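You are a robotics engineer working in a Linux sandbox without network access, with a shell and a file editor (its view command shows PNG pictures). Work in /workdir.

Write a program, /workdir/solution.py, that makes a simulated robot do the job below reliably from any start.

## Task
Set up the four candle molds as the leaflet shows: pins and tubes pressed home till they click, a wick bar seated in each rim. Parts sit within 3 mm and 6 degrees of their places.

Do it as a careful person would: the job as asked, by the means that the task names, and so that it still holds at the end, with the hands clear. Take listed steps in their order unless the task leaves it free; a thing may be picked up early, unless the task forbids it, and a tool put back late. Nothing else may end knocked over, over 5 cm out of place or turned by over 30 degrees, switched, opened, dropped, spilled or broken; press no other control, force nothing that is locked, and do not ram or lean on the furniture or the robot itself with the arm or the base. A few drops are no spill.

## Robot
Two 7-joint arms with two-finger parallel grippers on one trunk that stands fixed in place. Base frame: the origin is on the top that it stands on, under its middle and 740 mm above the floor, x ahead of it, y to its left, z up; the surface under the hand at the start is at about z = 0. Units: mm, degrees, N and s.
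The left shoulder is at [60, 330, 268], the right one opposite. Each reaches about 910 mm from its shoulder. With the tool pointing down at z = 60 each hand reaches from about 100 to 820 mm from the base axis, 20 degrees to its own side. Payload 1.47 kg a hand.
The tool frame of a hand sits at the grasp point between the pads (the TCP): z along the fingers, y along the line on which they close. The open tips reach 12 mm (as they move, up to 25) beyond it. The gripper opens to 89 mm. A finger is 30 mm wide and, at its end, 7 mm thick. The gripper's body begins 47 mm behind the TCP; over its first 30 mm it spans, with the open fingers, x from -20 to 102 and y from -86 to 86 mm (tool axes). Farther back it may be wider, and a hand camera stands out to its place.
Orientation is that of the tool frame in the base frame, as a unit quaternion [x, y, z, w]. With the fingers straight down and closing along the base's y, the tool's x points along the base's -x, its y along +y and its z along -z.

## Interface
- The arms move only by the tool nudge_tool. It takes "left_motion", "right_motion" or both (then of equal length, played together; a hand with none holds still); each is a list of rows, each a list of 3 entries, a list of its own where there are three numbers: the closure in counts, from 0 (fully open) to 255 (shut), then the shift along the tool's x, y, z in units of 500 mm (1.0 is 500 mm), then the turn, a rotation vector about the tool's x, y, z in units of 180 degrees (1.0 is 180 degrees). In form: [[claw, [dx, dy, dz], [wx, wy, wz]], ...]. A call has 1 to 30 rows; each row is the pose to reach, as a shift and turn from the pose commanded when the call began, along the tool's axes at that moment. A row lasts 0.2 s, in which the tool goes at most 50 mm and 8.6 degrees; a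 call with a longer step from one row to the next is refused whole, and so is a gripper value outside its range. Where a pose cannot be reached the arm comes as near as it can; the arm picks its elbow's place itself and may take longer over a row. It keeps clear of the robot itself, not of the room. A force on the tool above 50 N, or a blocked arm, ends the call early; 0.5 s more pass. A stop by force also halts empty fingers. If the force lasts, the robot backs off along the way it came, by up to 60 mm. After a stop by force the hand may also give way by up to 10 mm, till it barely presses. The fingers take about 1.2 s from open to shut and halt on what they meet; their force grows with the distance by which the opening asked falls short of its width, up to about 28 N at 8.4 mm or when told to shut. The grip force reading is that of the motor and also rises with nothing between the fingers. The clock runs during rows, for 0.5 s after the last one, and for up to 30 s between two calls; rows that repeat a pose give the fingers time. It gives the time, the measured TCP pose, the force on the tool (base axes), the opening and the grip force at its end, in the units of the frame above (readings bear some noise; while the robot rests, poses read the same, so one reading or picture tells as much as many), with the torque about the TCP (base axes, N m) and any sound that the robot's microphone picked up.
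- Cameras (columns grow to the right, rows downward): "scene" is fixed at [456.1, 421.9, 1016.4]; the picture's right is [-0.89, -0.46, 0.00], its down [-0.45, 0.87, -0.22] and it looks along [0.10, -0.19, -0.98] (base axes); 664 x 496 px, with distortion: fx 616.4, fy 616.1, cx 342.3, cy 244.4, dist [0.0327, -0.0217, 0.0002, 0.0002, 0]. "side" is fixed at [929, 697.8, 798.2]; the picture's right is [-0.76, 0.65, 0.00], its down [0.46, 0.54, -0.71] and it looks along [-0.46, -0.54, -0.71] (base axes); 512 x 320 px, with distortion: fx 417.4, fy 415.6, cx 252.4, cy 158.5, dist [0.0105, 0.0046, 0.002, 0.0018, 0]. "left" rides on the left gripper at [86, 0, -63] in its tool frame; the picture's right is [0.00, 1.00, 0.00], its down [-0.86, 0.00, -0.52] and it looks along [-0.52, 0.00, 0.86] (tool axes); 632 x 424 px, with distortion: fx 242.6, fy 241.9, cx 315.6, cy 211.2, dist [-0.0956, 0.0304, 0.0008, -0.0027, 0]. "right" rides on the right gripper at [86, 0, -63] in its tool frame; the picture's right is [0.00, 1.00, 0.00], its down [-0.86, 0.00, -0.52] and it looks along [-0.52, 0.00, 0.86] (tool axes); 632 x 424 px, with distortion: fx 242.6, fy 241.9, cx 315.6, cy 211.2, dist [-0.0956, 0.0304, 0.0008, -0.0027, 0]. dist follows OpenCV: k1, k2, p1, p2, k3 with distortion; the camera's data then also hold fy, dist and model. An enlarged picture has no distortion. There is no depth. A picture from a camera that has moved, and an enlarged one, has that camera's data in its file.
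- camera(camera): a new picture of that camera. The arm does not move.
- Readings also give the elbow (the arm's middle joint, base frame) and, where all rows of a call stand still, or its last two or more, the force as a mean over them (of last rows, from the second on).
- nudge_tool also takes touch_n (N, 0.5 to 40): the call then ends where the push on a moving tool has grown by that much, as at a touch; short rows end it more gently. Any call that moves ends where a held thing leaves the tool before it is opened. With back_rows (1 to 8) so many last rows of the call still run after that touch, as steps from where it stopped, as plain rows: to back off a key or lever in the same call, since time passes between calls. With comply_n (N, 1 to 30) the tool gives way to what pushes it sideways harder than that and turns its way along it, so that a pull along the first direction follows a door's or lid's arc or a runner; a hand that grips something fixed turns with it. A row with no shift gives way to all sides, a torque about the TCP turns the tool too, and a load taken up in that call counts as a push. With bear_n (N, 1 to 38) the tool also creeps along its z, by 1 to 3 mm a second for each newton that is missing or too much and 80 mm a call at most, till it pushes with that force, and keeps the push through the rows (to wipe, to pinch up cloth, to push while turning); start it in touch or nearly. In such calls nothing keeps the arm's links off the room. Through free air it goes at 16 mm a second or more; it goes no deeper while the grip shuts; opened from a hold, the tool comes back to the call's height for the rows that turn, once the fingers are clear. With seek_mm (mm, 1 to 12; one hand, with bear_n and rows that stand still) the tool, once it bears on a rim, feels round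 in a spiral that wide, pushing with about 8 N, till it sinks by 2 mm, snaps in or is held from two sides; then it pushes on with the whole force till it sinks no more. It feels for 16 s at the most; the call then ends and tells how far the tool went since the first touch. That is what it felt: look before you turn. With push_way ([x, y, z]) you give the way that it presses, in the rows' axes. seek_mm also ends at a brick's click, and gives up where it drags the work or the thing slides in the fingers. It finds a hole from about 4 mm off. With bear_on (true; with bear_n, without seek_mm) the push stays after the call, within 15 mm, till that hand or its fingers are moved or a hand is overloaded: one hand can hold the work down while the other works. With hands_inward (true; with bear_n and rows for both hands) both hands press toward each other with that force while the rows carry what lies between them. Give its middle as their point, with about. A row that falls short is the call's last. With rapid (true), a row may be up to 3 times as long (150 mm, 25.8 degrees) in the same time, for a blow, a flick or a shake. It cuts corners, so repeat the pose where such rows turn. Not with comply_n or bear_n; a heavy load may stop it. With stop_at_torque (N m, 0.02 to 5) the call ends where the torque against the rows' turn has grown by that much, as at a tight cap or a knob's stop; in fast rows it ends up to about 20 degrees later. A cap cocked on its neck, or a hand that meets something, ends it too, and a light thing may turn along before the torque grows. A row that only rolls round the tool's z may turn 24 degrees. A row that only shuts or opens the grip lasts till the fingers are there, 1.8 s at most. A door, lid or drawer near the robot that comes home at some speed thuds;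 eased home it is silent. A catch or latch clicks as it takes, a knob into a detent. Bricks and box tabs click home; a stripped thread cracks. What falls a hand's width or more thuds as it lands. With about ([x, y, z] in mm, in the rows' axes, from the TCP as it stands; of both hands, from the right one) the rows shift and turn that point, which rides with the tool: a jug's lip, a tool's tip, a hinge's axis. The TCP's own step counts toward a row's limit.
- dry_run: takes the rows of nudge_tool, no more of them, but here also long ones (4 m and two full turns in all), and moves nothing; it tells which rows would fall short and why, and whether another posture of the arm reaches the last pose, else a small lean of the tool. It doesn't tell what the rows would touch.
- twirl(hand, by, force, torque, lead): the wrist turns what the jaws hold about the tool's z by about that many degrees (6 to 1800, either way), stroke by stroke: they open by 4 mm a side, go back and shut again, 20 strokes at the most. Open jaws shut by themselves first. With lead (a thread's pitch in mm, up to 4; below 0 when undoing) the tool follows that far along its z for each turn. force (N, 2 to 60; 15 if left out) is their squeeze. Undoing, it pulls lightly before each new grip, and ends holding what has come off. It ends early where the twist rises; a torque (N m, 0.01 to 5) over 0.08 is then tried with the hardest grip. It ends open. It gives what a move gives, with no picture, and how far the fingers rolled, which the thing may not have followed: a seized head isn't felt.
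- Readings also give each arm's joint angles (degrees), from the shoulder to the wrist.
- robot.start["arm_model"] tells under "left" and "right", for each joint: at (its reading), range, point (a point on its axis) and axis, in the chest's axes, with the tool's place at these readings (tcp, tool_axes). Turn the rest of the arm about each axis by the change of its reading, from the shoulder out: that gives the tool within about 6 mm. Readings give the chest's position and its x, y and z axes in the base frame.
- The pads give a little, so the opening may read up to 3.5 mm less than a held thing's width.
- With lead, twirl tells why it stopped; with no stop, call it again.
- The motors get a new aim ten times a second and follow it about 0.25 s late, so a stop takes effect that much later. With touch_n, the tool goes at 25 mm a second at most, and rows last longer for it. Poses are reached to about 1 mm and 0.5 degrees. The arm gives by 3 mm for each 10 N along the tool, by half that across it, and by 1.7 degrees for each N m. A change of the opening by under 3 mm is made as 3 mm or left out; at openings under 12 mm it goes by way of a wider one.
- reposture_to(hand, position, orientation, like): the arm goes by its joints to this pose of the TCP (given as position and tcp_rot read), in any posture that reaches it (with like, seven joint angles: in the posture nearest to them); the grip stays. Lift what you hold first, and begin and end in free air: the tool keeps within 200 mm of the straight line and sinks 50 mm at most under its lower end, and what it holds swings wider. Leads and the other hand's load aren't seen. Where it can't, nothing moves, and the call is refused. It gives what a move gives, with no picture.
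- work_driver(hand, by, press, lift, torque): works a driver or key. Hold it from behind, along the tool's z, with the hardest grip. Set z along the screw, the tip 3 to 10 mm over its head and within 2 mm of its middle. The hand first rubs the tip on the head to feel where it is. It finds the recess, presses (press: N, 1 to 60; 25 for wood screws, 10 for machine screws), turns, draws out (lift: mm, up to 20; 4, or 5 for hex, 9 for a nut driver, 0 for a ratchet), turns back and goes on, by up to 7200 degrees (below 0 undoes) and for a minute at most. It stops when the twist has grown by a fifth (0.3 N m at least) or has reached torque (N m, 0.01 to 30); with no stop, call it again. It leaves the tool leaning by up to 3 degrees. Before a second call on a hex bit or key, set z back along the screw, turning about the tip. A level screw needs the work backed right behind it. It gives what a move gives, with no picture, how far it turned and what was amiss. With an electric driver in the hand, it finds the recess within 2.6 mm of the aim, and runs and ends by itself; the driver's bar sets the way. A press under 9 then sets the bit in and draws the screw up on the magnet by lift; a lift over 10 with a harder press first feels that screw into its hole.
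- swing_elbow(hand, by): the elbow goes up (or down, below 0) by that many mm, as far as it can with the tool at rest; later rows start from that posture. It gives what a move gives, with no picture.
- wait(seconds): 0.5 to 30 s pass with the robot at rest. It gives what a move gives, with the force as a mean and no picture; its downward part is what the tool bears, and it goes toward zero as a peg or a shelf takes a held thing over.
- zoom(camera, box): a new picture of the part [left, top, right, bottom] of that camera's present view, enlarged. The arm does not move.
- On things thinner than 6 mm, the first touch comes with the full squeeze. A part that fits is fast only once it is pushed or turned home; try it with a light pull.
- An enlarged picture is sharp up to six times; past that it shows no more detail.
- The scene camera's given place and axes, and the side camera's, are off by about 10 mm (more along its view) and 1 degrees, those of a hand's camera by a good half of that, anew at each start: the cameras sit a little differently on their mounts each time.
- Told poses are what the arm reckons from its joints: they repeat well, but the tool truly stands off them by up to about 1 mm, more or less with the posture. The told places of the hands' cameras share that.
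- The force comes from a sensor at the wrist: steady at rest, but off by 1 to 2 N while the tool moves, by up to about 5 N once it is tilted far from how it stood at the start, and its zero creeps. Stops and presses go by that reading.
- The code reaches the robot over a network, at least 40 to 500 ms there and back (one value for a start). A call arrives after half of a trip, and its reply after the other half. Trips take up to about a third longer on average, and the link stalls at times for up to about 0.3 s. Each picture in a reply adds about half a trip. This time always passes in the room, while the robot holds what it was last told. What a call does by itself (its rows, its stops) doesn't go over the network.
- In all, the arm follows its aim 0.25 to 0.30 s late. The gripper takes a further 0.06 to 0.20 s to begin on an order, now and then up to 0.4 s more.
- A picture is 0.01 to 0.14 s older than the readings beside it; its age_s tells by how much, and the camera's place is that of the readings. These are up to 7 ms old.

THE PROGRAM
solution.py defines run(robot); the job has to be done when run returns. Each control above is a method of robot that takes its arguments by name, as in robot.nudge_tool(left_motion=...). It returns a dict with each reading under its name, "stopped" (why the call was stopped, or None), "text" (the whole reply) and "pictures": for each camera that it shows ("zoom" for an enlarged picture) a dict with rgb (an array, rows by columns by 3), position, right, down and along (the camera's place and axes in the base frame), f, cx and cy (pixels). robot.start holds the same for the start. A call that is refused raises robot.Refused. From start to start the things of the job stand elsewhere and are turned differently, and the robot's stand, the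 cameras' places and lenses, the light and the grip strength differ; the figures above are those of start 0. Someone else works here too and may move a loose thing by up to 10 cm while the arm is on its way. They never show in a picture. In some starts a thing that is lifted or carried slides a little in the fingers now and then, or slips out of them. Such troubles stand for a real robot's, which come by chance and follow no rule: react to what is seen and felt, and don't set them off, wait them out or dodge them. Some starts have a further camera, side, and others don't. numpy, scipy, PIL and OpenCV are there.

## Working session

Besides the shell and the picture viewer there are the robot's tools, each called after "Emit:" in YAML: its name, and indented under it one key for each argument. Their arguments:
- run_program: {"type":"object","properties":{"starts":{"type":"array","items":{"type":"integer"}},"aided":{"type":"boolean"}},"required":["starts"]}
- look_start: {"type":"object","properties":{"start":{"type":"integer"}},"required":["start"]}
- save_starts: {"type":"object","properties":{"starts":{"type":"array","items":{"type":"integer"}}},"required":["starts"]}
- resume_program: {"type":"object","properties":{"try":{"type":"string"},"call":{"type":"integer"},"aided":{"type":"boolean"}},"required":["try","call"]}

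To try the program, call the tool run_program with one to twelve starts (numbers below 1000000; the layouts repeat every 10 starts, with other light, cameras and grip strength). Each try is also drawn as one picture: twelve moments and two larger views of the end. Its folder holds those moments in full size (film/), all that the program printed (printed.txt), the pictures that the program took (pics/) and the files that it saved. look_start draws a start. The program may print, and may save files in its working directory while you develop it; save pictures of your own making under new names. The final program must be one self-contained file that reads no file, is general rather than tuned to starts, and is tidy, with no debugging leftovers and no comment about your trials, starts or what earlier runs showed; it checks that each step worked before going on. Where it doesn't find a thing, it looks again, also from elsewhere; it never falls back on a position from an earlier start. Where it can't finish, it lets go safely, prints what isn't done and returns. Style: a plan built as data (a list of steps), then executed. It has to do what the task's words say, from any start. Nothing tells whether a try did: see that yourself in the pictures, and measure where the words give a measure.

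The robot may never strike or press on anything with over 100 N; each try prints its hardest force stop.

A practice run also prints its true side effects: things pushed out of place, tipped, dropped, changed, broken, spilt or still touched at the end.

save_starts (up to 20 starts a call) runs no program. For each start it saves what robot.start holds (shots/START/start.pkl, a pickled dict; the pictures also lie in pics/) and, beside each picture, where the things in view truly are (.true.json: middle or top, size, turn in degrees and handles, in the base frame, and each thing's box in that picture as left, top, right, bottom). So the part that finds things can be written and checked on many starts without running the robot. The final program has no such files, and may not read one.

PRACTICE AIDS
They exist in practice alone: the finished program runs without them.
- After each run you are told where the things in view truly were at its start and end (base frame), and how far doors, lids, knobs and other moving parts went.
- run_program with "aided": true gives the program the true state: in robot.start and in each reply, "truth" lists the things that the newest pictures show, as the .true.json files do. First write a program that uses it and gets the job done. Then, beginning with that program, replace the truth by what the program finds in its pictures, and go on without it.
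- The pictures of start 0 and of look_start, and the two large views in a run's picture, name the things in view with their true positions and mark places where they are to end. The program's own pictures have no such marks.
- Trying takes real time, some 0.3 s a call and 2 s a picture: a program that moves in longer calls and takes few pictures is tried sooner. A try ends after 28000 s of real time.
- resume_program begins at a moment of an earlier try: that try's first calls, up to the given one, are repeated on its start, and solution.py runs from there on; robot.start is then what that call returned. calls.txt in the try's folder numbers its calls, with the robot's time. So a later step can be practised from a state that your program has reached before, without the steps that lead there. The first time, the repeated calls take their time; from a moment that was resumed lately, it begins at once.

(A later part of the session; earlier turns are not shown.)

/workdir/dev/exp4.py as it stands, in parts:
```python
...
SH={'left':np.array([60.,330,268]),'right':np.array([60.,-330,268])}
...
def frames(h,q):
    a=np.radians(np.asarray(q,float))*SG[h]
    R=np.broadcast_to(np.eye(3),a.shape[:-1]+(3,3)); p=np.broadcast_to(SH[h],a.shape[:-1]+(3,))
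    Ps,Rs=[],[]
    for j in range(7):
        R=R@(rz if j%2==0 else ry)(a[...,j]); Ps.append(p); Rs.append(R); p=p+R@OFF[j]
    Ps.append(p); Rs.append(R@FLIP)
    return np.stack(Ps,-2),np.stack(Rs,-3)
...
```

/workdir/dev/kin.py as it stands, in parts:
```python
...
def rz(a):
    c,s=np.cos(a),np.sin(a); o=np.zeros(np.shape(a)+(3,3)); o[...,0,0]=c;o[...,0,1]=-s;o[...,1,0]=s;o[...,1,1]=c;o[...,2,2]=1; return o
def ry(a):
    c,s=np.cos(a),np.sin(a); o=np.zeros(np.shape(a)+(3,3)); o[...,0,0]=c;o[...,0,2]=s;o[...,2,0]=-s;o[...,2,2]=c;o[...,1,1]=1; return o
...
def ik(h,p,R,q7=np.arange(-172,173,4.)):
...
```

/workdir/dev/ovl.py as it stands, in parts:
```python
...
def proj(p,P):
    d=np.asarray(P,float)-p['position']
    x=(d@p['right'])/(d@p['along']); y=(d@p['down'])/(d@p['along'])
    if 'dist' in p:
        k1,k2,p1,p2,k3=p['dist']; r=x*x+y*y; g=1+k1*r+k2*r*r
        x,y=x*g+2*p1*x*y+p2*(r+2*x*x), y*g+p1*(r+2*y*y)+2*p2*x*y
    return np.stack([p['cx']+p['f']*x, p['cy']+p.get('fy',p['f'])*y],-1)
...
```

View /workdir/dev/a.png

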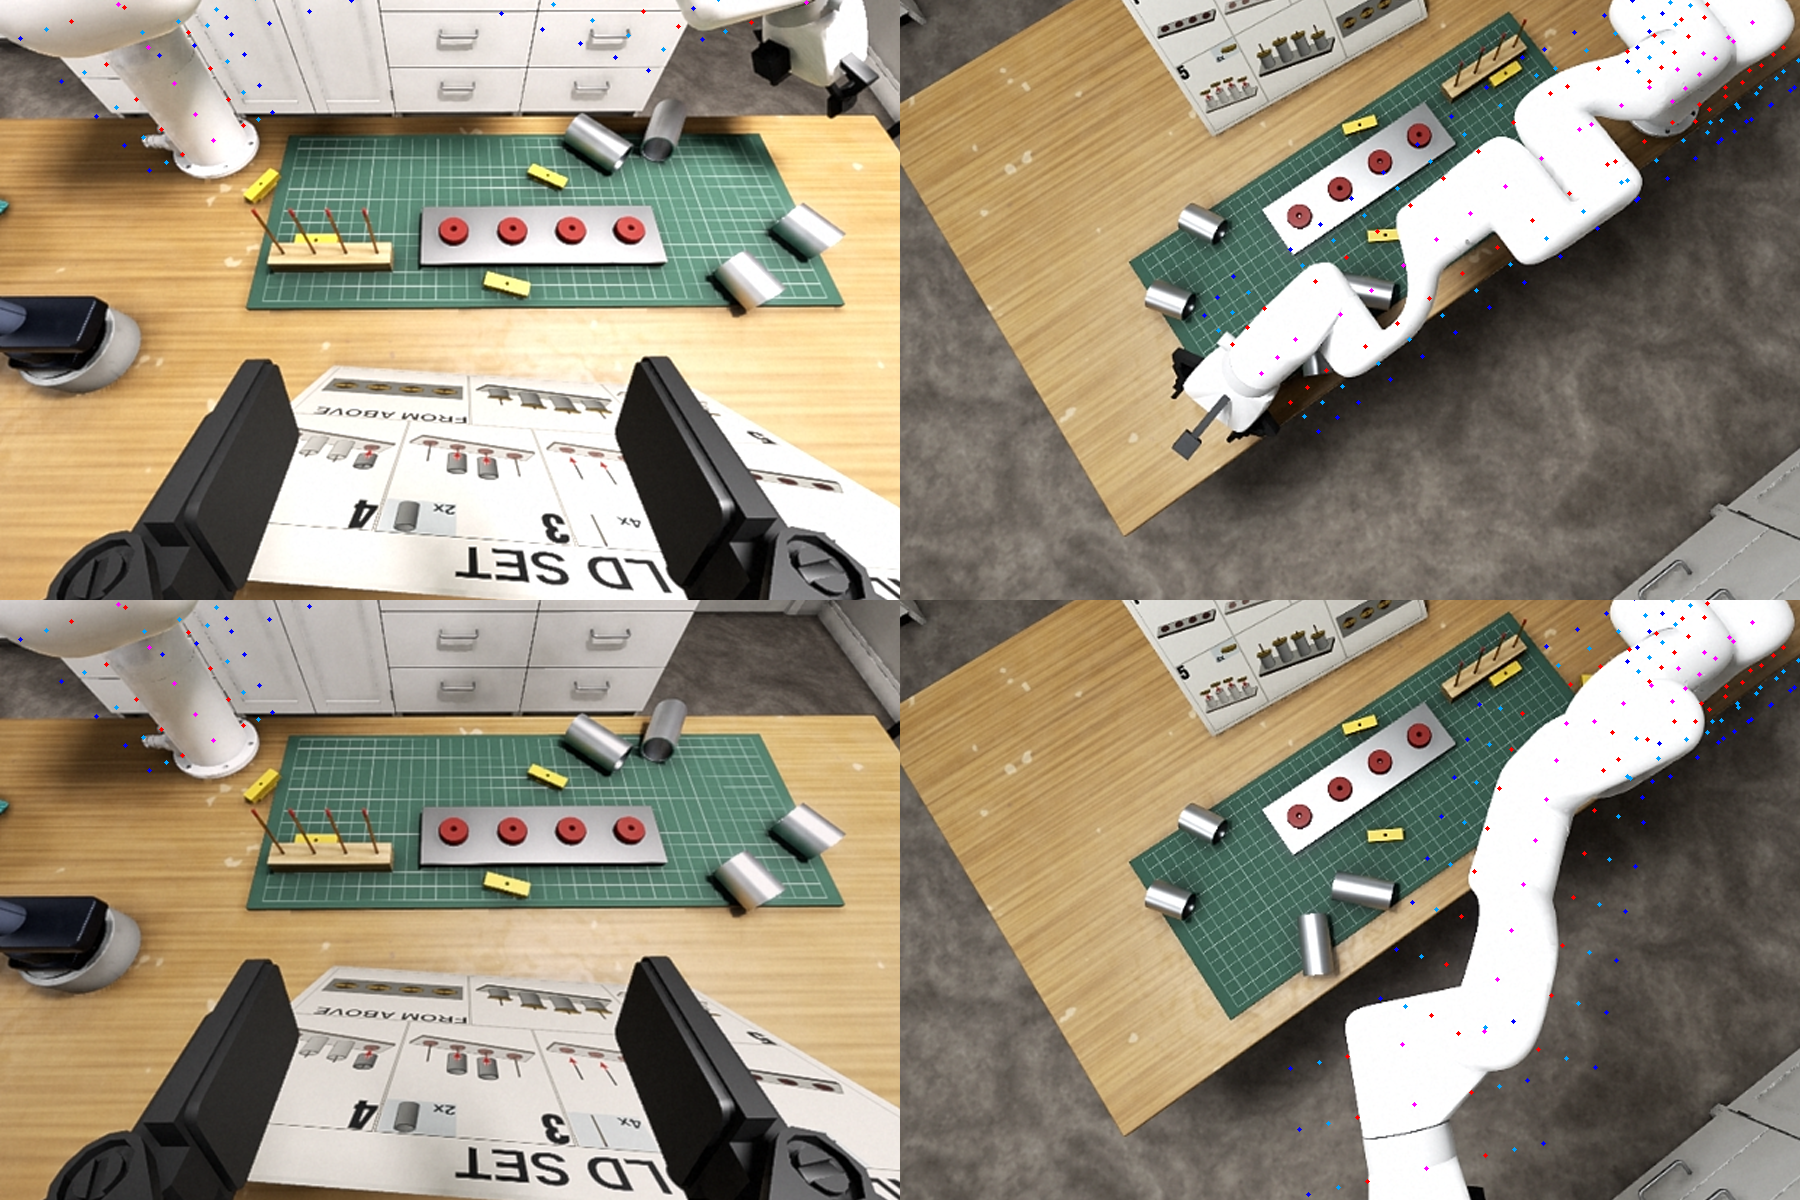

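```bash
cd /workdir; cat > dev/arm_ovl.py <<'E'
import sys,glob; sys.path.insert(0,'dev')
from ovl import *
LINK=[(0,0,0,-110,62),(0,0,50,-50,58),(0,0,55,0,58),
(1,0,-55,0,58),(1,0,-60,65,48),(1,0,-30,125,48),(1,0,0,170,50),
(2,0,0,215,50),(2,25,35,255,50),(2,52.5,65,293,50),
(3,0,-25,0,50),(3,-40,-25,50,50),(3,-77.5,0,105,48),(3,-77.5,0,160,46),
(4,0,10,-135,42),(4,0,45,-90,30),(4,0,60,-45,32),(4,0,55,0,42),
(5,0,-10,0,44),(5,-40,0,0,44),(5,-76,0,-5,44),(5,-76,0,45,42),(5,-76,0,90,42)]
S=pickle.load(open('runs/015_start6/shots.pkl','rb')); out=[]
L=[(list(p.values())[0],st) for n,c,p,st,tr in S if c=='scene']
for i in (5,2):
    s=pickle.load(open(f'shots/{i}/start.pkl','rb')); L.append((s['pictures']['side'],s))
for p,st in L:
    k=900/p['rgb'].shape[1]; im=cv2.resize(p['rgb'],None,fx=k,fy=k,interpolation=cv2.INTER_CUBIC)
    for h in SH:
      P,R=frames(h,st[h+'_joint angles'])
      for j,x,y,z,r in LINK:
        c=P[j]+R[j]@[x,y,z]; d=(c-p['position'])@p['along']
        if d>50: cv2.circle(im,tuple(((proj(p,c)+.5)*k).astype(int).tolist()),int(r*p['f']/d*k),[(255,0,0),(0,160,0),(0,0,255)][j%3],1)
    out.append(im[:560,:900] if len(out)>1 else im[:670,:900])
Image.fromarray(np.vstack([np.hstack(out[:2]),np.hstack(out[2:])])).save('dev/a.png')
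E
rm dev/a.png; python3 dev/arm_ovl.py; ls dev/a.png
```

```text
dev/a.png
```

View /workdir/dev/a.png

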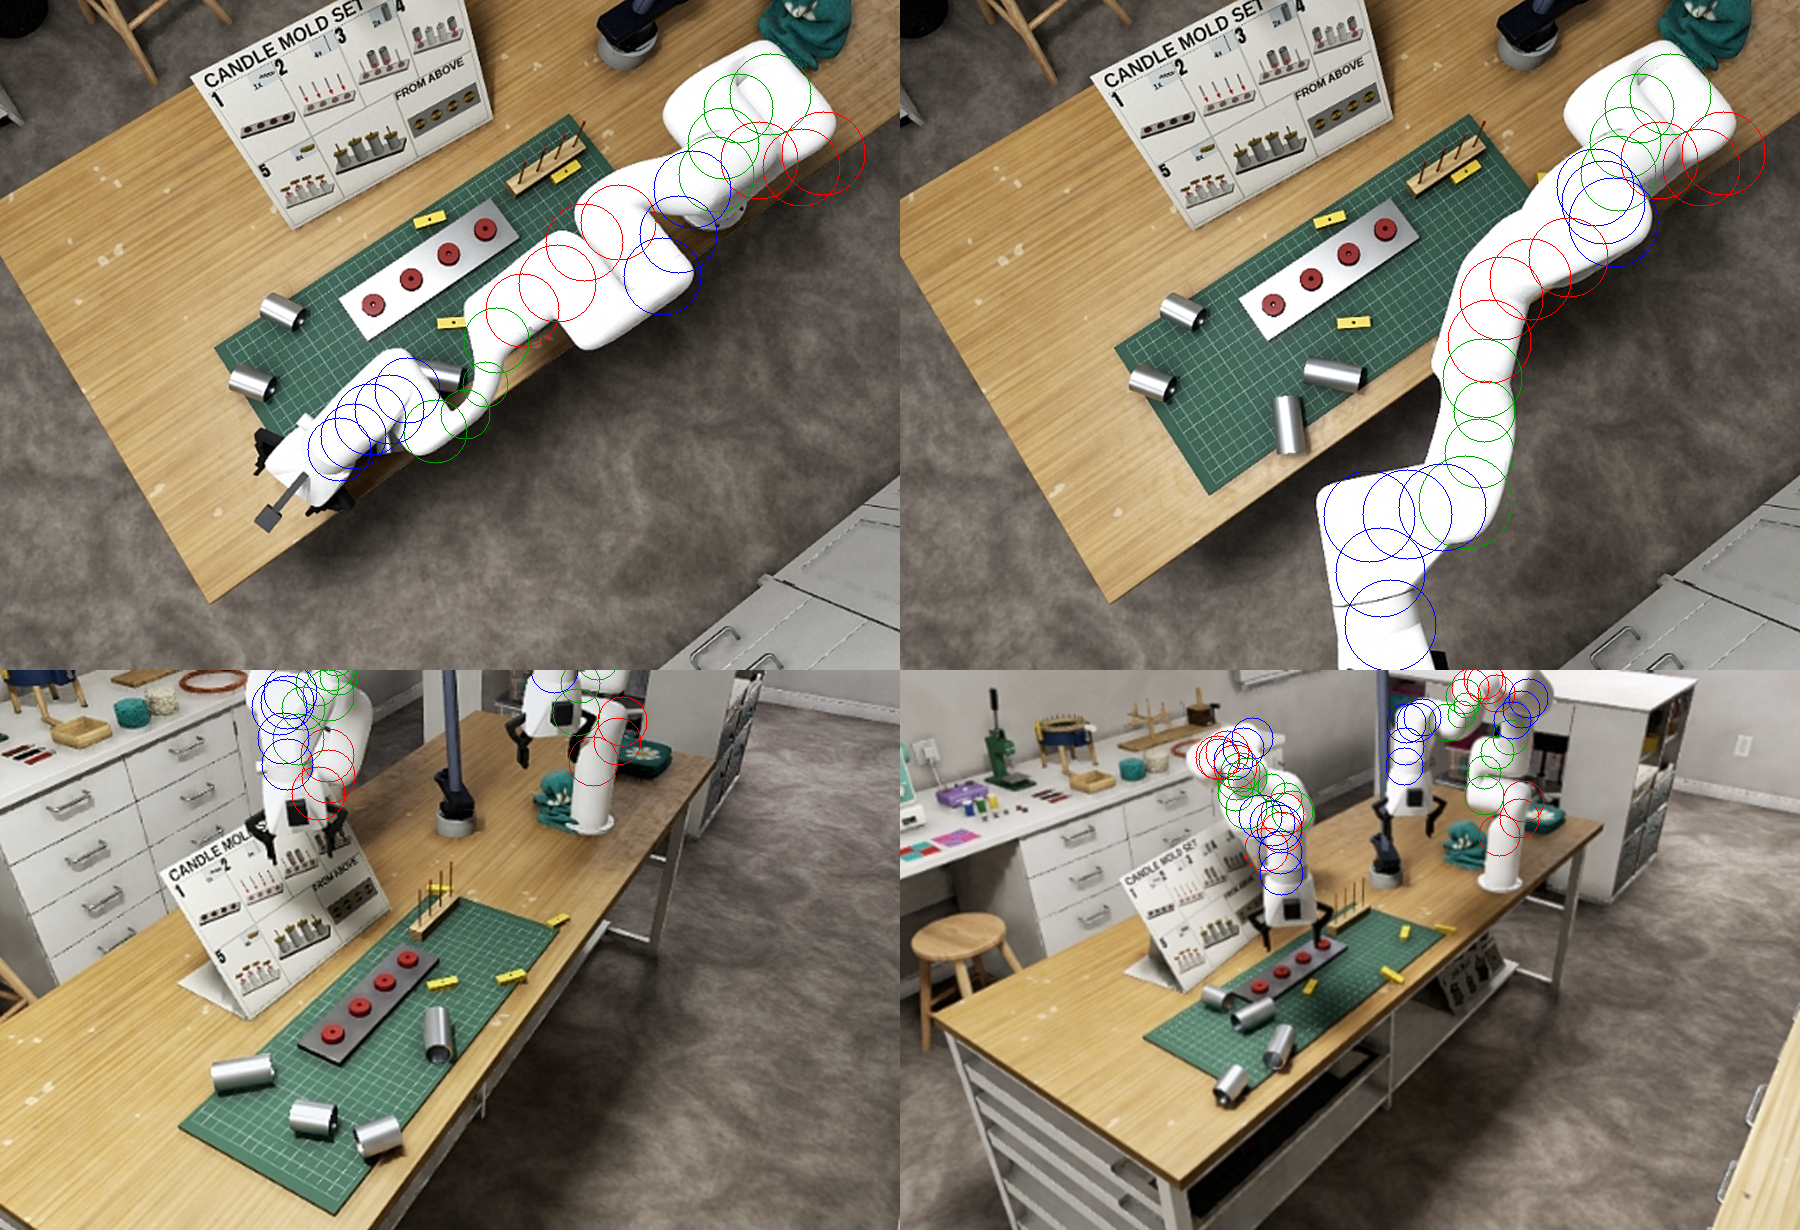

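```bash
mkdir -p /workdir/dev/src; cd /workdir; cat > dev/geo.py <<'E'
import sys,json; sys.path.insert(0,'/workdir/dev')
from kin import *
LINK=np.array([(0,0,0,-110,60),(0,0,0,-50,60),(0,0,5,0,58),
(1,0,-45,0,56),(1,0,-88,0,54),(1,0,-88,60,46),(1,0,-75,115,46),(1,0,-30,135,48),(1,0,0,150,52),
(2,0,0,195,48),(2,25,-10,245,44),(2,52.5,-10,293,50),
(3,0,30,0,48),(3,0,68,0,46),(3,-35,68,45,44),(3,-65,62,90,44),(3,-77.5,10,100,48),(3,-77.5,0,150,46),
(4,0,0,-150,44),(4,0,30,-110,32),(4,0,55,-70,30),(4,0,60,-35,34),(4,0,55,0,42),
(5,0,-5,0,44),(5,-40,0,0,44),(5,-76,0,-20,46),(5,-76,0,20,44),(5,-76,0,60,44),(5,-76,0,95,44)],float)
def tip(w): return float(np.interp(w,[0,25,46,60,75,89],[24.3,24.5,23,20.5,17,12]))
def hand(w):
    t=tip(w); o=[]
    for s in (1,-1):
        for x in (-11,11):
            o+=[(x,s*(w/2+4),t-4,4.5),(x*.7,s*(w/2+8),t-17,8.5),(x*.7,s*(w/2+8),t-33,8.5)]
        o+=[(0,s*(w/2+14),t-52,16),(0,s*(w/4+47),t-80,19),(0,s*22,-82,34),(0,s*22,-120,36)]
    o+=[(-45,0,-98,24),(96,0,-85,28),(55,0,-112,15)]
    return np.array(o,float)
def spheres(h,q,tool):
    P,R=frames(h,q); j=LINK[:,0].astype(int)
    a=P[...,j,:]+np.einsum('...sij,sj->...si',R[...,j,:,:],LINK[:,1:4])
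    b=P[...,7:8,:]+tool[:,:3]@R[...,7,:,:].swapaxes(-1,-2)
    return np.concatenate([a,b],-2),np.r_[LINK[:,4],tool[:,3]]
def sdf(ob,X):
    c,R,half,rnd=ob; d=np.abs((X-c)@R)
    d=np.stack([np.hypot(d[...,0],d[...,1])-half[0],d[...,2]-half[2]],-1) if rnd else d-half
    return np.linalg.norm(np.maximum(d,0),axis=-1)+np.minimum(d.max(-1),0)
def Z(a): return rz(np.radians(a))
def Y(a): return ry(np.radians(a))
def load(i):
    T={}
    for cam in ('scene','side','left','right'):
        for k in (i,i+10):
            try: th=json.load(open(f'/workdir/shots/{k}/pics/000_{cam}.true.json'))['things']
            except FileNotFoundError: continue
            for t in th:
                if not any(n==t['name'] and np.linalg.norm(np.subtract(c,t['centre']))<8 for n,c in T): T[t['name'],tuple(t['centre'])]=t
    return list(T.values())
def world(T):
    W={'table':(np.array([0,0,-500.]),np.eye(3),np.array([3000,3000,500.]),False),'pole':(np.array([0,0,500.]),np.eye(3),np.array([60,60,500.]),True)}
    rack=[t for t in T if t['name']=='mold rack'][0]; board=[t for t in T if t['name']=='work board'][0]
    d=np.subtract(board['centre'],rack['centre'])[:2]; v=np.r_[d/np.linalg.norm(d),0]; u=np.cross(v,[0,0,1]); F=np.c_[u,v,[0,0,1]]; o=np.r_[rack['centre'][:2],0]
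    W['board']=(o+F@[0,50,4],F,np.array([380,150,4.]),False); W['rack']=(o+F@[0,0,22],F,np.array([160,45,14.]),False)
    W['block']=(o+F@[-275,-34,21],F,np.array([80,15,13.]),False); W['pins']=(o+F@[-275,-34,66],F,np.array([62,4,58.]),False)
    for k,t in enumerate(T):
        c=np.array(t['centre'])
        if 'leaflet' in t['name']:
            L=Z(t['yaw']); n=-L[:,1]; s=np.array([0,0,265])-n*135; s/=np.linalg.norm(s)
            W['leaflet']=(np.r_[c[:2],132.5]+n*28.5,np.c_[L[:,0],np.cross(s,L[:,0]),s],np.array([210,3,149.]),False)
        if 'tube' in t['name']:
            W[f'tube{k}']=(c,Z(t['yaw']+90)@Y(90),np.array([23,23,t['size'][2]/2]),True)
        if 'bar' in t['name']: W[f'bar{k}']=(c,Z(t['yaw']),np.array([28,9,9.]),False)
    return W,o,F
E
cat > dev/reach.py <<'E'
from geo import *
np.set_printoptions(precision=0,suppress=True,linewidth=170)
def X(a): return Rot.from_euler('x',a,degrees=True).as_matrix()
def best(h,p,R,tool,W,skip):
    q=ik(h,p,R,np.arange(-172,173,6.))
    if not len(q): return None
    S,r=spheres(h,q,tool); nl=len(LINK); c={}
    D=np.stack([(sdf(o,S)-r+np.where(np.arange(len(r))>=nl,10,0)+(4 if n==skip else 0))[:,3:].min(1) for n,o in W.items()],1)
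    k=D.min(1).argmax(); return D[k].min(),list(W)[D[k].argmin()],q[k]
for i in range(10):
    T=load(i); W,o,F=world(T)
    for k,t in enumerate(T):
        if 'tube' not in t['name']: continue
        c=np.array(t['centre']); L=t['size'][2]; res=[]
        for h in SH:
            if np.linalg.norm(c-SH[h])>950: continue
            for flip in (0,180):
              for tilt in range(-75,76,15):
                for roll in (-30,-15,0,15,30):
                  for off in (-L/2+12,0,L/2-12):
                    A=Z(t['yaw']+90+flip); R=A@X(roll)@np.diag([-1.,1,-1])@Y(tilt); tool=hand(66)
                    p=c+A[:,0]*off-R[:,2]*8
                    b=best(h,p,R,tool,W,f'tube{k}')
                    if b and b[0]>8: res.append((h[0],tilt,roll,off,b[0]))
            if L<70:
              for flip in (0,180):
                for tilt in range(-75,76,15):
                    R=Z(t['yaw']+flip)@np.diag([-1.,1,-1])@Y(tilt); b=best(h,c-R[:,2]*2,R,hand(80),W,f'tube{k}')
                    if b and b[0]>8: res.append((h[0]+'END',tilt,0,0,b[0]))
        g=[r for r in res if r[1]==45 and r[2]==0 and r[3]==0]
        print(i,t['name'][:5],c[:2],'d',min(round(np.linalg.norm(c-SH[h])) for h in SH),'n',len(res),'std',[(r[0],round(r[4])) for r in g], [] if g else sorted(res,key=lambda r:-r[4])[:4] and [(*r[:4],round(r[4])) for r in sorted(res,key=lambda r:-r[4])[:4]],flush=True)
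E
cd dev; time python3 reach.py
```

```text
0 short [487. 287.] d 490 n 118 std [('l', 16), ('l', 16), ('lEND', 14), ('lEND', 14), ('r', 16), ('rEND', 14)] []
0 tall  [833.  58.] d 853 n 14 std [('l', 16)] []
0 tall  [825. 187.] d 814 n 19 std [('l', 16)] []
0 short [708. 258.] d 694 n 79 std [('l', 16), ('lEND', 12)] []
1 short [ 789. -328.] d 767 n 40 std [('r', 16), ('rEND', 10)] []
1 tall  [ 711. -565.] d 732 n 27 std [] [('r', 0, 0, 0, 19), ('r', 0, 0, 0, 19), ('r', 15, 0, -33.0, 19), ('r', -15, 0, 33.0, 19)]
1 tall  [ 646. -498.] d 654 n 96 std [('r', 16), ('r', 16)] []
1 short [ 851. -378.] d 827 n 7 std [] [('rEND', 30, 0, 0, 15), ('r', 60, 0, 18.0, 10), ('r', 45, 0, 18.0, 10), ('r', 30, 0, 18.0, 10)]
2 short [ 573. -495.] d 589 n 41 std [('rEND', 14), ('rEND', 14)] []
2 tall  [ 648. -419.] d 640 n 47 std [('r', 16)] []
2 tall  [ 766. -371.] d 746 n 49 std [('r', 16)] []
2 short [ 864. -472.] d 851 n 10 std [('r', 13)] []
3 short [ 816. -424.] d 798 n 22 std [('r', 16), ('rEND', 14)] []
3 tall  [ 919. -318.] d 892 n 3 std [('r', 13)] []
3 tall  [ 718. -551.] d 733 n 56 std [('r', 16)] []
3 short [ 832. -265.] d 810 n 29 std [('r', 15), ('rEND', 14)] []
4 short [ 702. -414.] d 689 n 67 std [('r', 16), ('rEND', 14)] []
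4 tall  [ 654. -306.] d 640 n 71 std [('r', 16)] []
4 tall  [ 791. -337.] d 769 n 35 std [] [('r', 15, 0, -33.0, 24), ('r', -15, 0, 33.0, 24), ('r', 30, 0, -33.0, 22), ('r', 45, 0, -33.0, 21)]
4 short [ 727. -622.] d 766 n 53 std [('r', 16), ('rEND', 14)] []
5 short [ 857. -451.] d 840 n 2 std [('rEND', 14)] []
5 tall  [ 736. -551.] d 750 n 47 std [('r', 16)] []
5 tall  [ 733. -229.] d 721 n 49 std [('r', 16)] []
5 short [ 915. -365.] d 888 n 0 std [] []
6 short [902. 149.] d 893 n 0 std [] []
6 tall  [652. 308.] d 638 n 75 std [('l', 16)] []
6 tall  [759. 334.] d 738 n 53 std [('l', 16)] []
6 short [798.  76.] d 816 n 30 std [('l', 16), ('lEND', 14)] []
7 short [ 930. -372.] d 903 n 0 std [] []
7 tall  [ 761. -575.] d 779 n 13 std [] [('r', 15, 0, 33.0, 19), ('r', 15, 0, 0, 19), ('r', 30, 0, -33.0, 17), ('r', 30, 0, 0, 17)]
7 tall  [ 648. -232.] d 641 n 57 std [('l', 15), ('r', 15)] []
7 short [ 836. -451.] d 820 n 18 std [('r', 16), ('rEND', 14)] []
8 short [ 733. -506.] d 735 n 63 std [('rEND', 14)] []
8 tall  [ 851. -427.] d 831 n 4 std [] [('r', -15, 15, 0, 10), ('r', 15, -15, 0, 10), ('r', 15, -15, 33.0, 10), ('r', -15, 15, -33.0, 10)]
8 tall  [ 938. -335.] d 909 n 1 std [] [('r', 60, 0, 33.0, 15)]
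8 short [ 742. -231.] d 729 n 57 std [('r', 16), ('rEND', 14), ('rEND', 14)] []
9 short [ 722. -190.] d 717 n 64 std [('l', 16), ('r', 16), ('rEND', 14)] []
9 tall  [ 604. -399.] d 598 n 69 std [('r', 16)] []
9 tall  [ 837. -229.] d 819 n 17 std [] [('r', 15, 0, 33.0, 19), ('r', 15, 0, 0, 19), ('r', -15, 0, 0, 19), ('r', -15, 0, -33.0, 19)]
9 short [ 931. -398.] d 906 n 2 std [] [('r', 60, 0, 18.0, 13), ('r', 60, -15, 18.0, 8)]
real	0m29.729s
user	0m29.614s
sys	0m0.208s
```

```bash
cd /workdir
python3 - <<'E'
import pickle,cv2,numpy as np
from PIL import Image
ims=[]
for f in ('runs/014_start10/shots.pkl','runs/006_start0/shots.pkl'):
    for n,c,p,st,tr in pickle.load(open(f,'rb')):
        k=list(p)[0]
        if k=='side': continue
        print(f[5:8],n,c,k,p[k]['rgb'].shape,round(p[k]['f']))
        if f[5:8]=='014' and (k=='zoom' or len(ims)<2): ims.append(cv2.resize(p[k]['rgb'],(600,402),interpolation=cv2.INTER_AREA))
ims=ims[:12]+[ims[0]*0]*(-len(ims[:12])%3)
Image.fromarray(np.vstack([np.hstack(ims[i:i+3]) for i in range(0,len(ims),3)])).save('dev/a.png')
E
```

```text
014 22 left left (424, 632, 3) 243
014 26 left left (424, 632, 3) 243
014 32 left left (424, 632, 3) 243
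014 40 left left (424, 632, 3) 243
014 41 left zoom (421, 632, 3) 811
014 45 left left (424, 632, 3) 243
014 46 left zoom (421, 632, 3) 567
014 49 left left (424, 632, 3) 243
014 50 left zoom (421, 632, 3) 590
014 66 left left (424, 632, 3) 243
014 67 left zoom (421, 632, 3) 975
014 71 left left (424, 632, 3) 243
014 72 left zoom (421, 632, 3) 778
014 75 left left (424, 632, 3) 243
014 76 left zoom (421, 632, 3) 800
014 79 left left (424, 632, 3) 243
014 80 left zoom (421, 632, 3) 771
014 87 left left (424, 632, 3) 243
014 88 left zoom (421, 632, 3) 714
006 3 left left (424, 632, 3) 243
006 5 left left (424, 632, 3) 243
006 7 left left (424, 632, 3) 243
006 9 left left (424, 632, 3) 243
006 11 left left (424, 632, 3) 243
006 13 left left (424, 632, 3) 243
006 15 left left (424, 632, 3) 243
006 16 left zoom (421, 632, 3) 1304
006 17 left zoom (421, 632, 3) 1285
006 19 left left (424, 632, 3) 243
006 20 left zoom (421, 632, 3) 1311
006 23 left left (424, 632, 3) 243
006 24 left zoom (421, 632, 3) 548
006 26 left left (424, 632, 3) 243
006 27 left zoom (421, 632, 3) 688
006 30 left left (424, 632, 3) 243
006 31 left zoom (421, 632, 3) 2412
006 33 left left (424, 632, 3) 243
006 34 left zoom (421, 632, 3) 2307
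006 47 side zoom (320, 512, 3) 2606
```

View /workdir/dev/a.png

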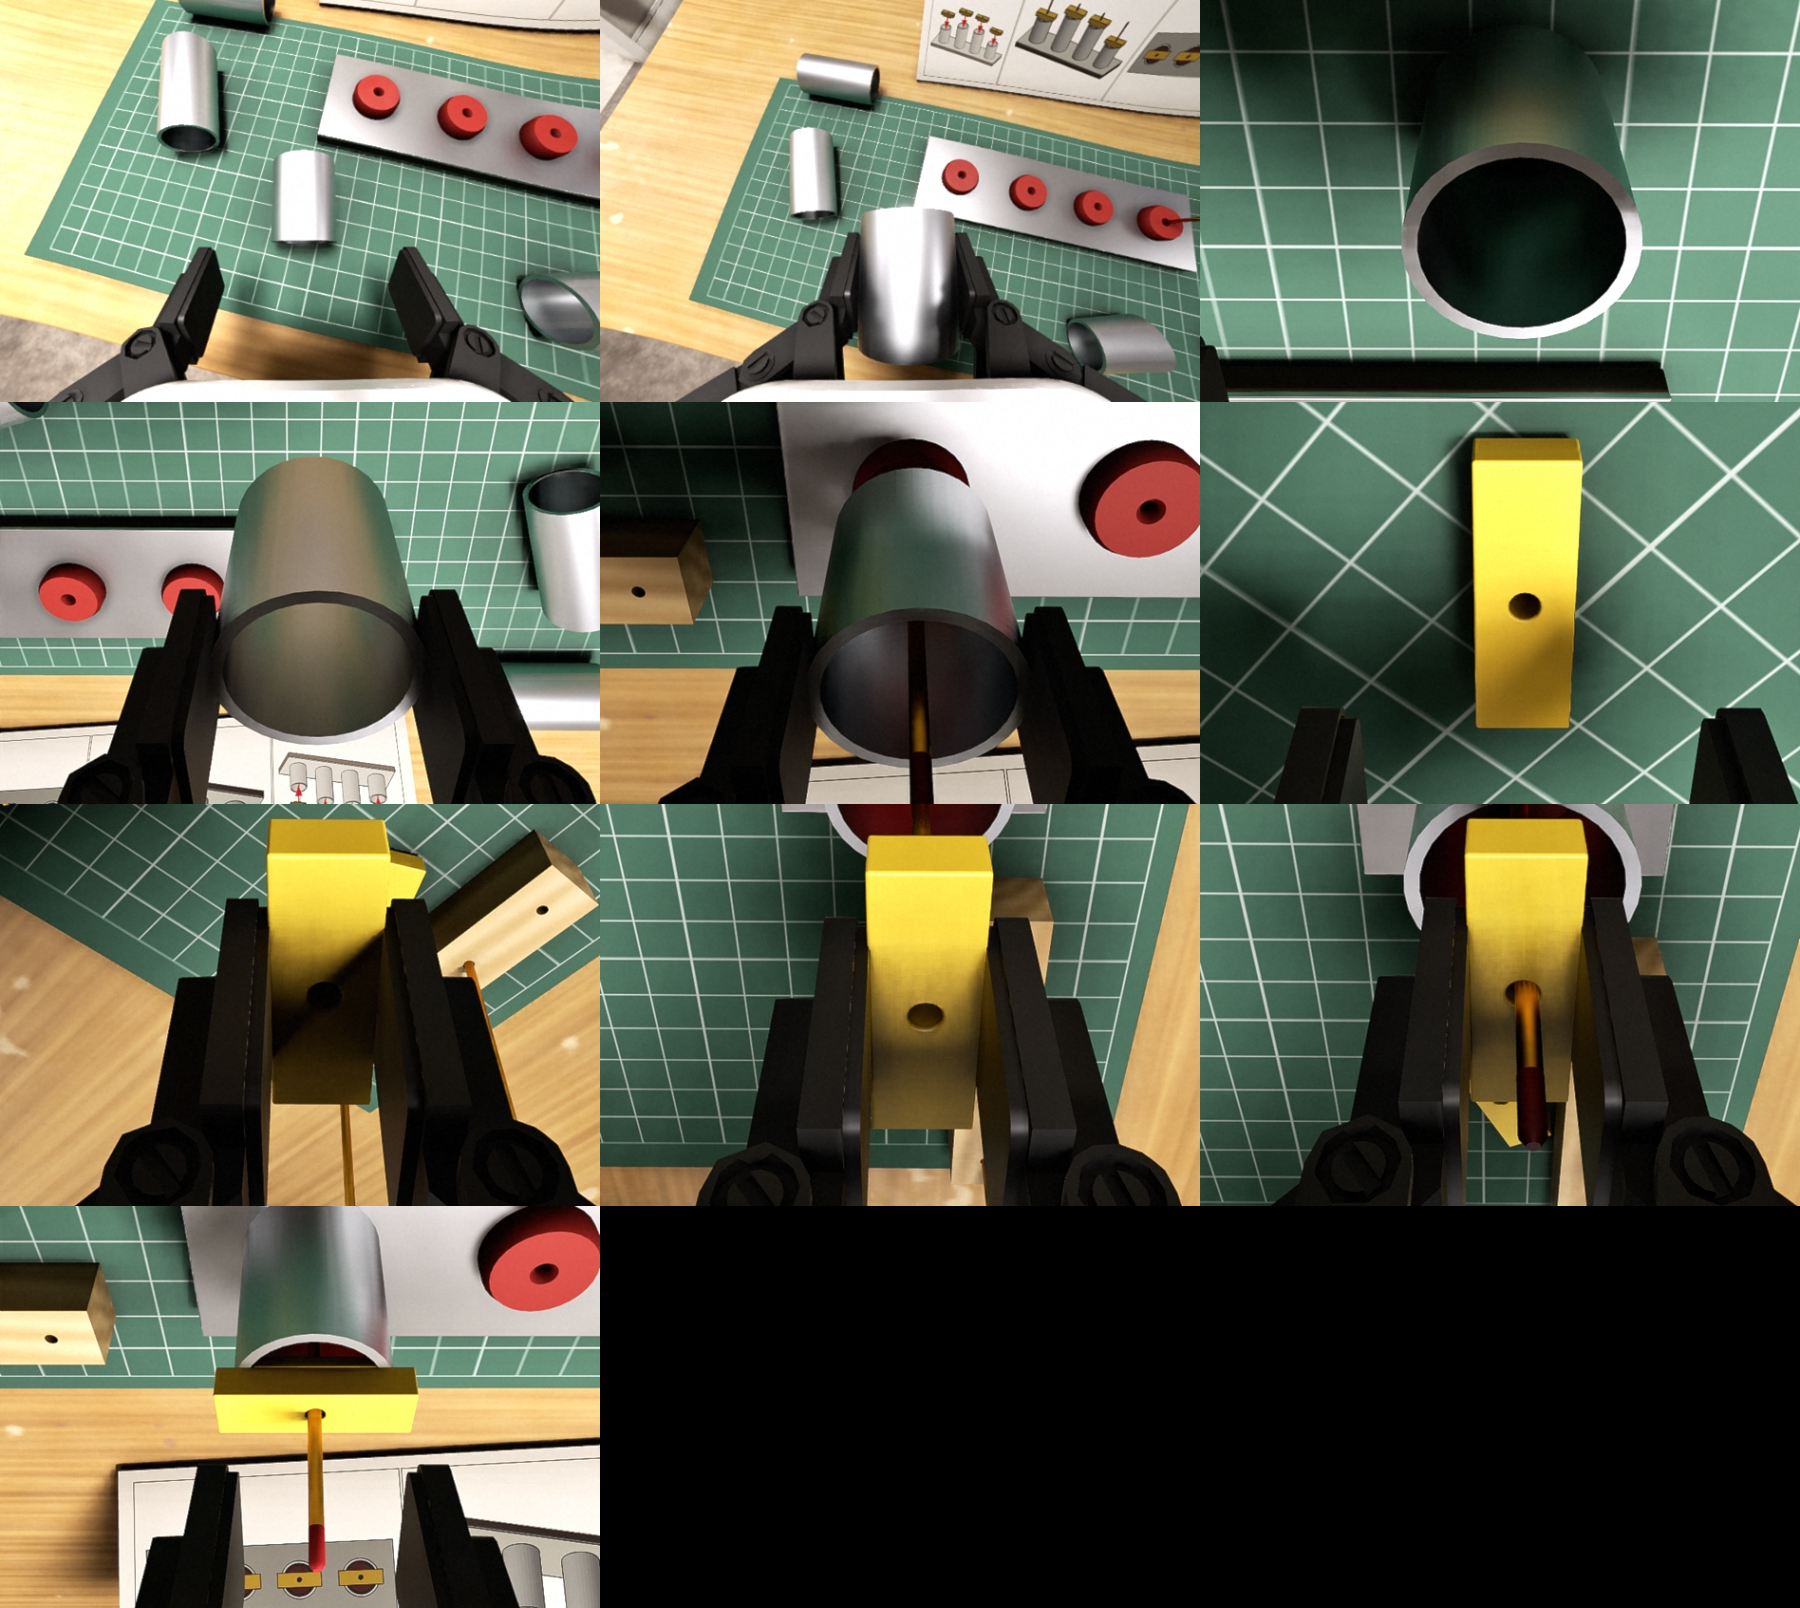

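Emit:
save_starts:
  starts: [20,21,22,23,24,25,26,27,28,29,30,31,32,33,34,35,36,37,38,39]

```text
shots/20: start.pkl, pics/000_scene.true.json, pics/000_right.true.json, pics/000_left.true.json, pics/000_side.true.json
shots/21: start.pkl, pics/000_scene.true.json, pics/000_right.true.json, pics/000_left.true.json, pics/000_side.true.json
shots/22: start.pkl, pics/000_scene.true.json, pics/000_right.true.json, pics/000_left.true.json, pics/000_side.true.json
shots/23: start.pkl, pics/000_scene.true.json, pics/000_right.true.json, pics/000_left.true.json, pics/000_side.true.json
shots/24: start.pkl, pics/000_scene.true.json, pics/000_right.true.json, pics/000_left.true.json, pics/000_side.true.json
shots/25: start.pkl, pics/000_scene.true.json, pics/000_right.true.json, pics/000_left.true.json, pics/000_side.true.json
shots/26: start.pkl, pics/000_scene.true.json, pics/000_right.true.json, pics/000_left.true.json, pics/000_side.true.json
shots/27: start.pkl, pics/000_scene.true.json, pics/000_right.true.json, pics/000_left.true.json, pics/000_side.true.json
shots/28: start.pkl, pics/000_scene.true.json, pics/000_right.true.json, pics/000_left.true.json, pics/000_side.true.json
shots/29: start.pkl, pics/000_scene.true.json, pics/000_right.true.json, pics/000_left.true.json, pics/000_side.true.json
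shots/30: start.pkl, pics/000_scene.true.json, pics/000_right.true.json, pics/000_left.true.json, pics/000_side.true.json
shots/31: start.pkl, pics/000_scene.true.json, pics/000_right.true.json, pics/000_left.true.json, pics/000_side.true.json
shots/32: start.pkl, pics/000_scene.true.json, pics/000_right.true.json, pics/000_left.true.json, pics/000_side.true.json
shots/33: start.pkl, pics/000_scene.true.json, pics/000_right.true.json, pics/000_left.true.json, pics/000_side.true.json
shots/34: start.pkl, pics/000_scene.true.json, pics/000_right.true.json, pics/000_left.true.json, pics/000_side.true.json
shots/35: start.pkl, pics/000_scene.true.json, pics/000_right.true.json, pics/000_left.true.json, pics/000_side.true.json
shots/36: start.pkl, pics/000_scene.true.json, pics/000_right.true.json, pics/000_left.true.json, pics/000_side.true.json
shots/37: start.pkl, pics/000_scene.true.json, pics/000_right.true.json, pics/000_left.true.json, pics/000_side.true.json
shots/38: start.pkl, pics/000_scene.true.json, pics/000_right.true.json, pics/000_left.true.json, pics/000_side.true.json
shots/39: start.pkl, pics/000_scene.true.json, pics/000_right.true.json, pics/000_left.true.json, pics/000_side.true.json
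```

```bash
cd /workdir
python3 - <<'E'
import pickle,cv2,numpy as np,glob
from PIL import Image
ims=[]
for i in range(20,40):
    s=pickle.load(open(f'shots/{i}/start.pkl','rb')); p=s['pictures']
    print(i,s['left_position'],s['right_position'],list(p),p['scene']['rgb'].shape,round(p['scene']['f']),p['right']['rgb'].shape,round(p['right']['f']))
    ims.append(cv2.resize(p['scene']['rgb'],(360,270),interpolation=cv2.INTER_AREA))
print({k:v for k,v in p['right'].items() if k!='rgb'})
Image.fromarray(np.vstack([np.hstack(ims[i:i+5]) for i in range(0,20,5)])).save('dev/a.png')
E
```

```text
20 [326.9, 327.7, 359.5] [461.6, -27.7, 344.4] ['scene', 'right', 'left', 'side'] (496, 664, 3) 633 (424, 632, 3) 243
21 [461.4, -35.2, 256.6] [393.6, -465.5, 308.3] ['scene', 'right', 'left', 'side'] (496, 664, 3) 491 (424, 632, 3) 243
22 [461.2, -35.8, 229.1] [665.1, -330.0, 215.8] ['scene', 'right', 'left', 'side'] (496, 664, 3) 660 (424, 632, 3) 243
23 [460.0, -44.4, 229.1] [368.3, -533.7, 359.8] ['scene', 'right', 'left', 'side'] (496, 664, 3) 516 (424, 632, 3) 243
24 [462.8, 8.4, 284.9] [389.3, -509.1, 323.2] ['scene', 'right', 'left', 'side'] (496, 664, 3) 503 (424, 632, 3) 243
25 [389.3, 42.1, 316.8] [498.6, -362.7, 262.0] ['scene', 'right', 'left', 'side'] (496, 664, 3) 622 (424, 632, 3) 243
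26 [391.0, 336.3, 306.0] [544.5, -23.0, 293.3] ['scene', 'right', 'left', 'side'] (496, 664, 3) 572 (424, 632, 3) 243
27 [384.6, 73.7, 357.2] [335.5, -318.3, 350.7] ['scene', 'right', 'left', 'side'] (496, 664, 3) 554 (424, 632, 3) 243
28 [376.6, 107.8, 351.1] [405.8, -302.2, 257.4] ['scene', 'right', 'left', 'side'] (496, 664, 3) 401 (424, 632, 3) 243
29 [371.4, 123.7, 359.1] [389.0, -251.4, 302.4] ['scene', 'right', 'left', 'side'] (496, 664, 3) 522 (424, 632, 3) 243
30 [456.8, 450.0, 305.3] [517.3, 14.9, 274.3] ['scene', 'right', 'left', 'side'] (496, 664, 3) 509 (424, 632, 3) 243
31 [390.0, -35.3, 328.5] [412.7, -490.2, 267.2] ['scene', 'right', 'left', 'side'] (496, 664, 3) 611 (424, 632, 3) 243
32 [389.6, 37.6, 307.8] [549.7, -330.4, 216.1] ['scene', 'right', 'left', 'side'] (496, 664, 3) 679 (424, 632, 3) 243
33 [385.5, -65.6, 323.6] [398.8, -392.3, 354.7] ['scene', 'right', 'left', 'side'] (496, 664, 3) 522 (424, 632, 3) 243
34 [458.8, -63.7, 249.7] [371.4, -382.0, 358.7] ['scene', 'right', 'left', 'side'] (496, 664, 3) 393 (424, 632, 3) 243
35 [378.5, 97.3, 329.5] [378.6, -266.4, 330.5] ['scene', 'right', 'left', 'side'] (496, 664, 3) 544 (424, 632, 3) 243
36 [423.9, 339.7, 255.0] [462.7, -9.2, 279.0] ['scene', 'right', 'left', 'side'] (496, 664, 3) 458 (424, 632, 3) 243
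37 [488.0, 94.3, 278.8] [369.8, -278.7, 322.6] ['scene', 'right', 'left', 'side'] (496, 664, 3) 592 (424, 632, 3) 243
38 [457.9, 67.5, 251.6] [379.3, -265.5, 341.8] ['scene', 'right', 'left', 'side'] (496, 664, 3) 422 (424, 632, 3) 243
39 [381.5, 89.4, 338.9] [437.4, -292.3, 317.7] ['scene', 'right', 'left', 'side'] (496, 664, 3) 478 (424, 632, 3) 243
{'position': array([ 352.4, -292.3,  380.5]), 'right': array([-1.0e-04,  1.0e+00,  1.9e-03]), 'down': array([ 0.8562, -0.0009,  0.5166]), 'along': array([ 0.5166,  0.0016, -0.8562]), 'f': 242.6, 'cx': 315.6, 'cy': 211.2, 'fy': 241.9, 'dist': array([-0.0956,  0.0304,  0.0008, -0.0027,  0.    ]), 'model': 'radial', 'age_s': 0.022}
```

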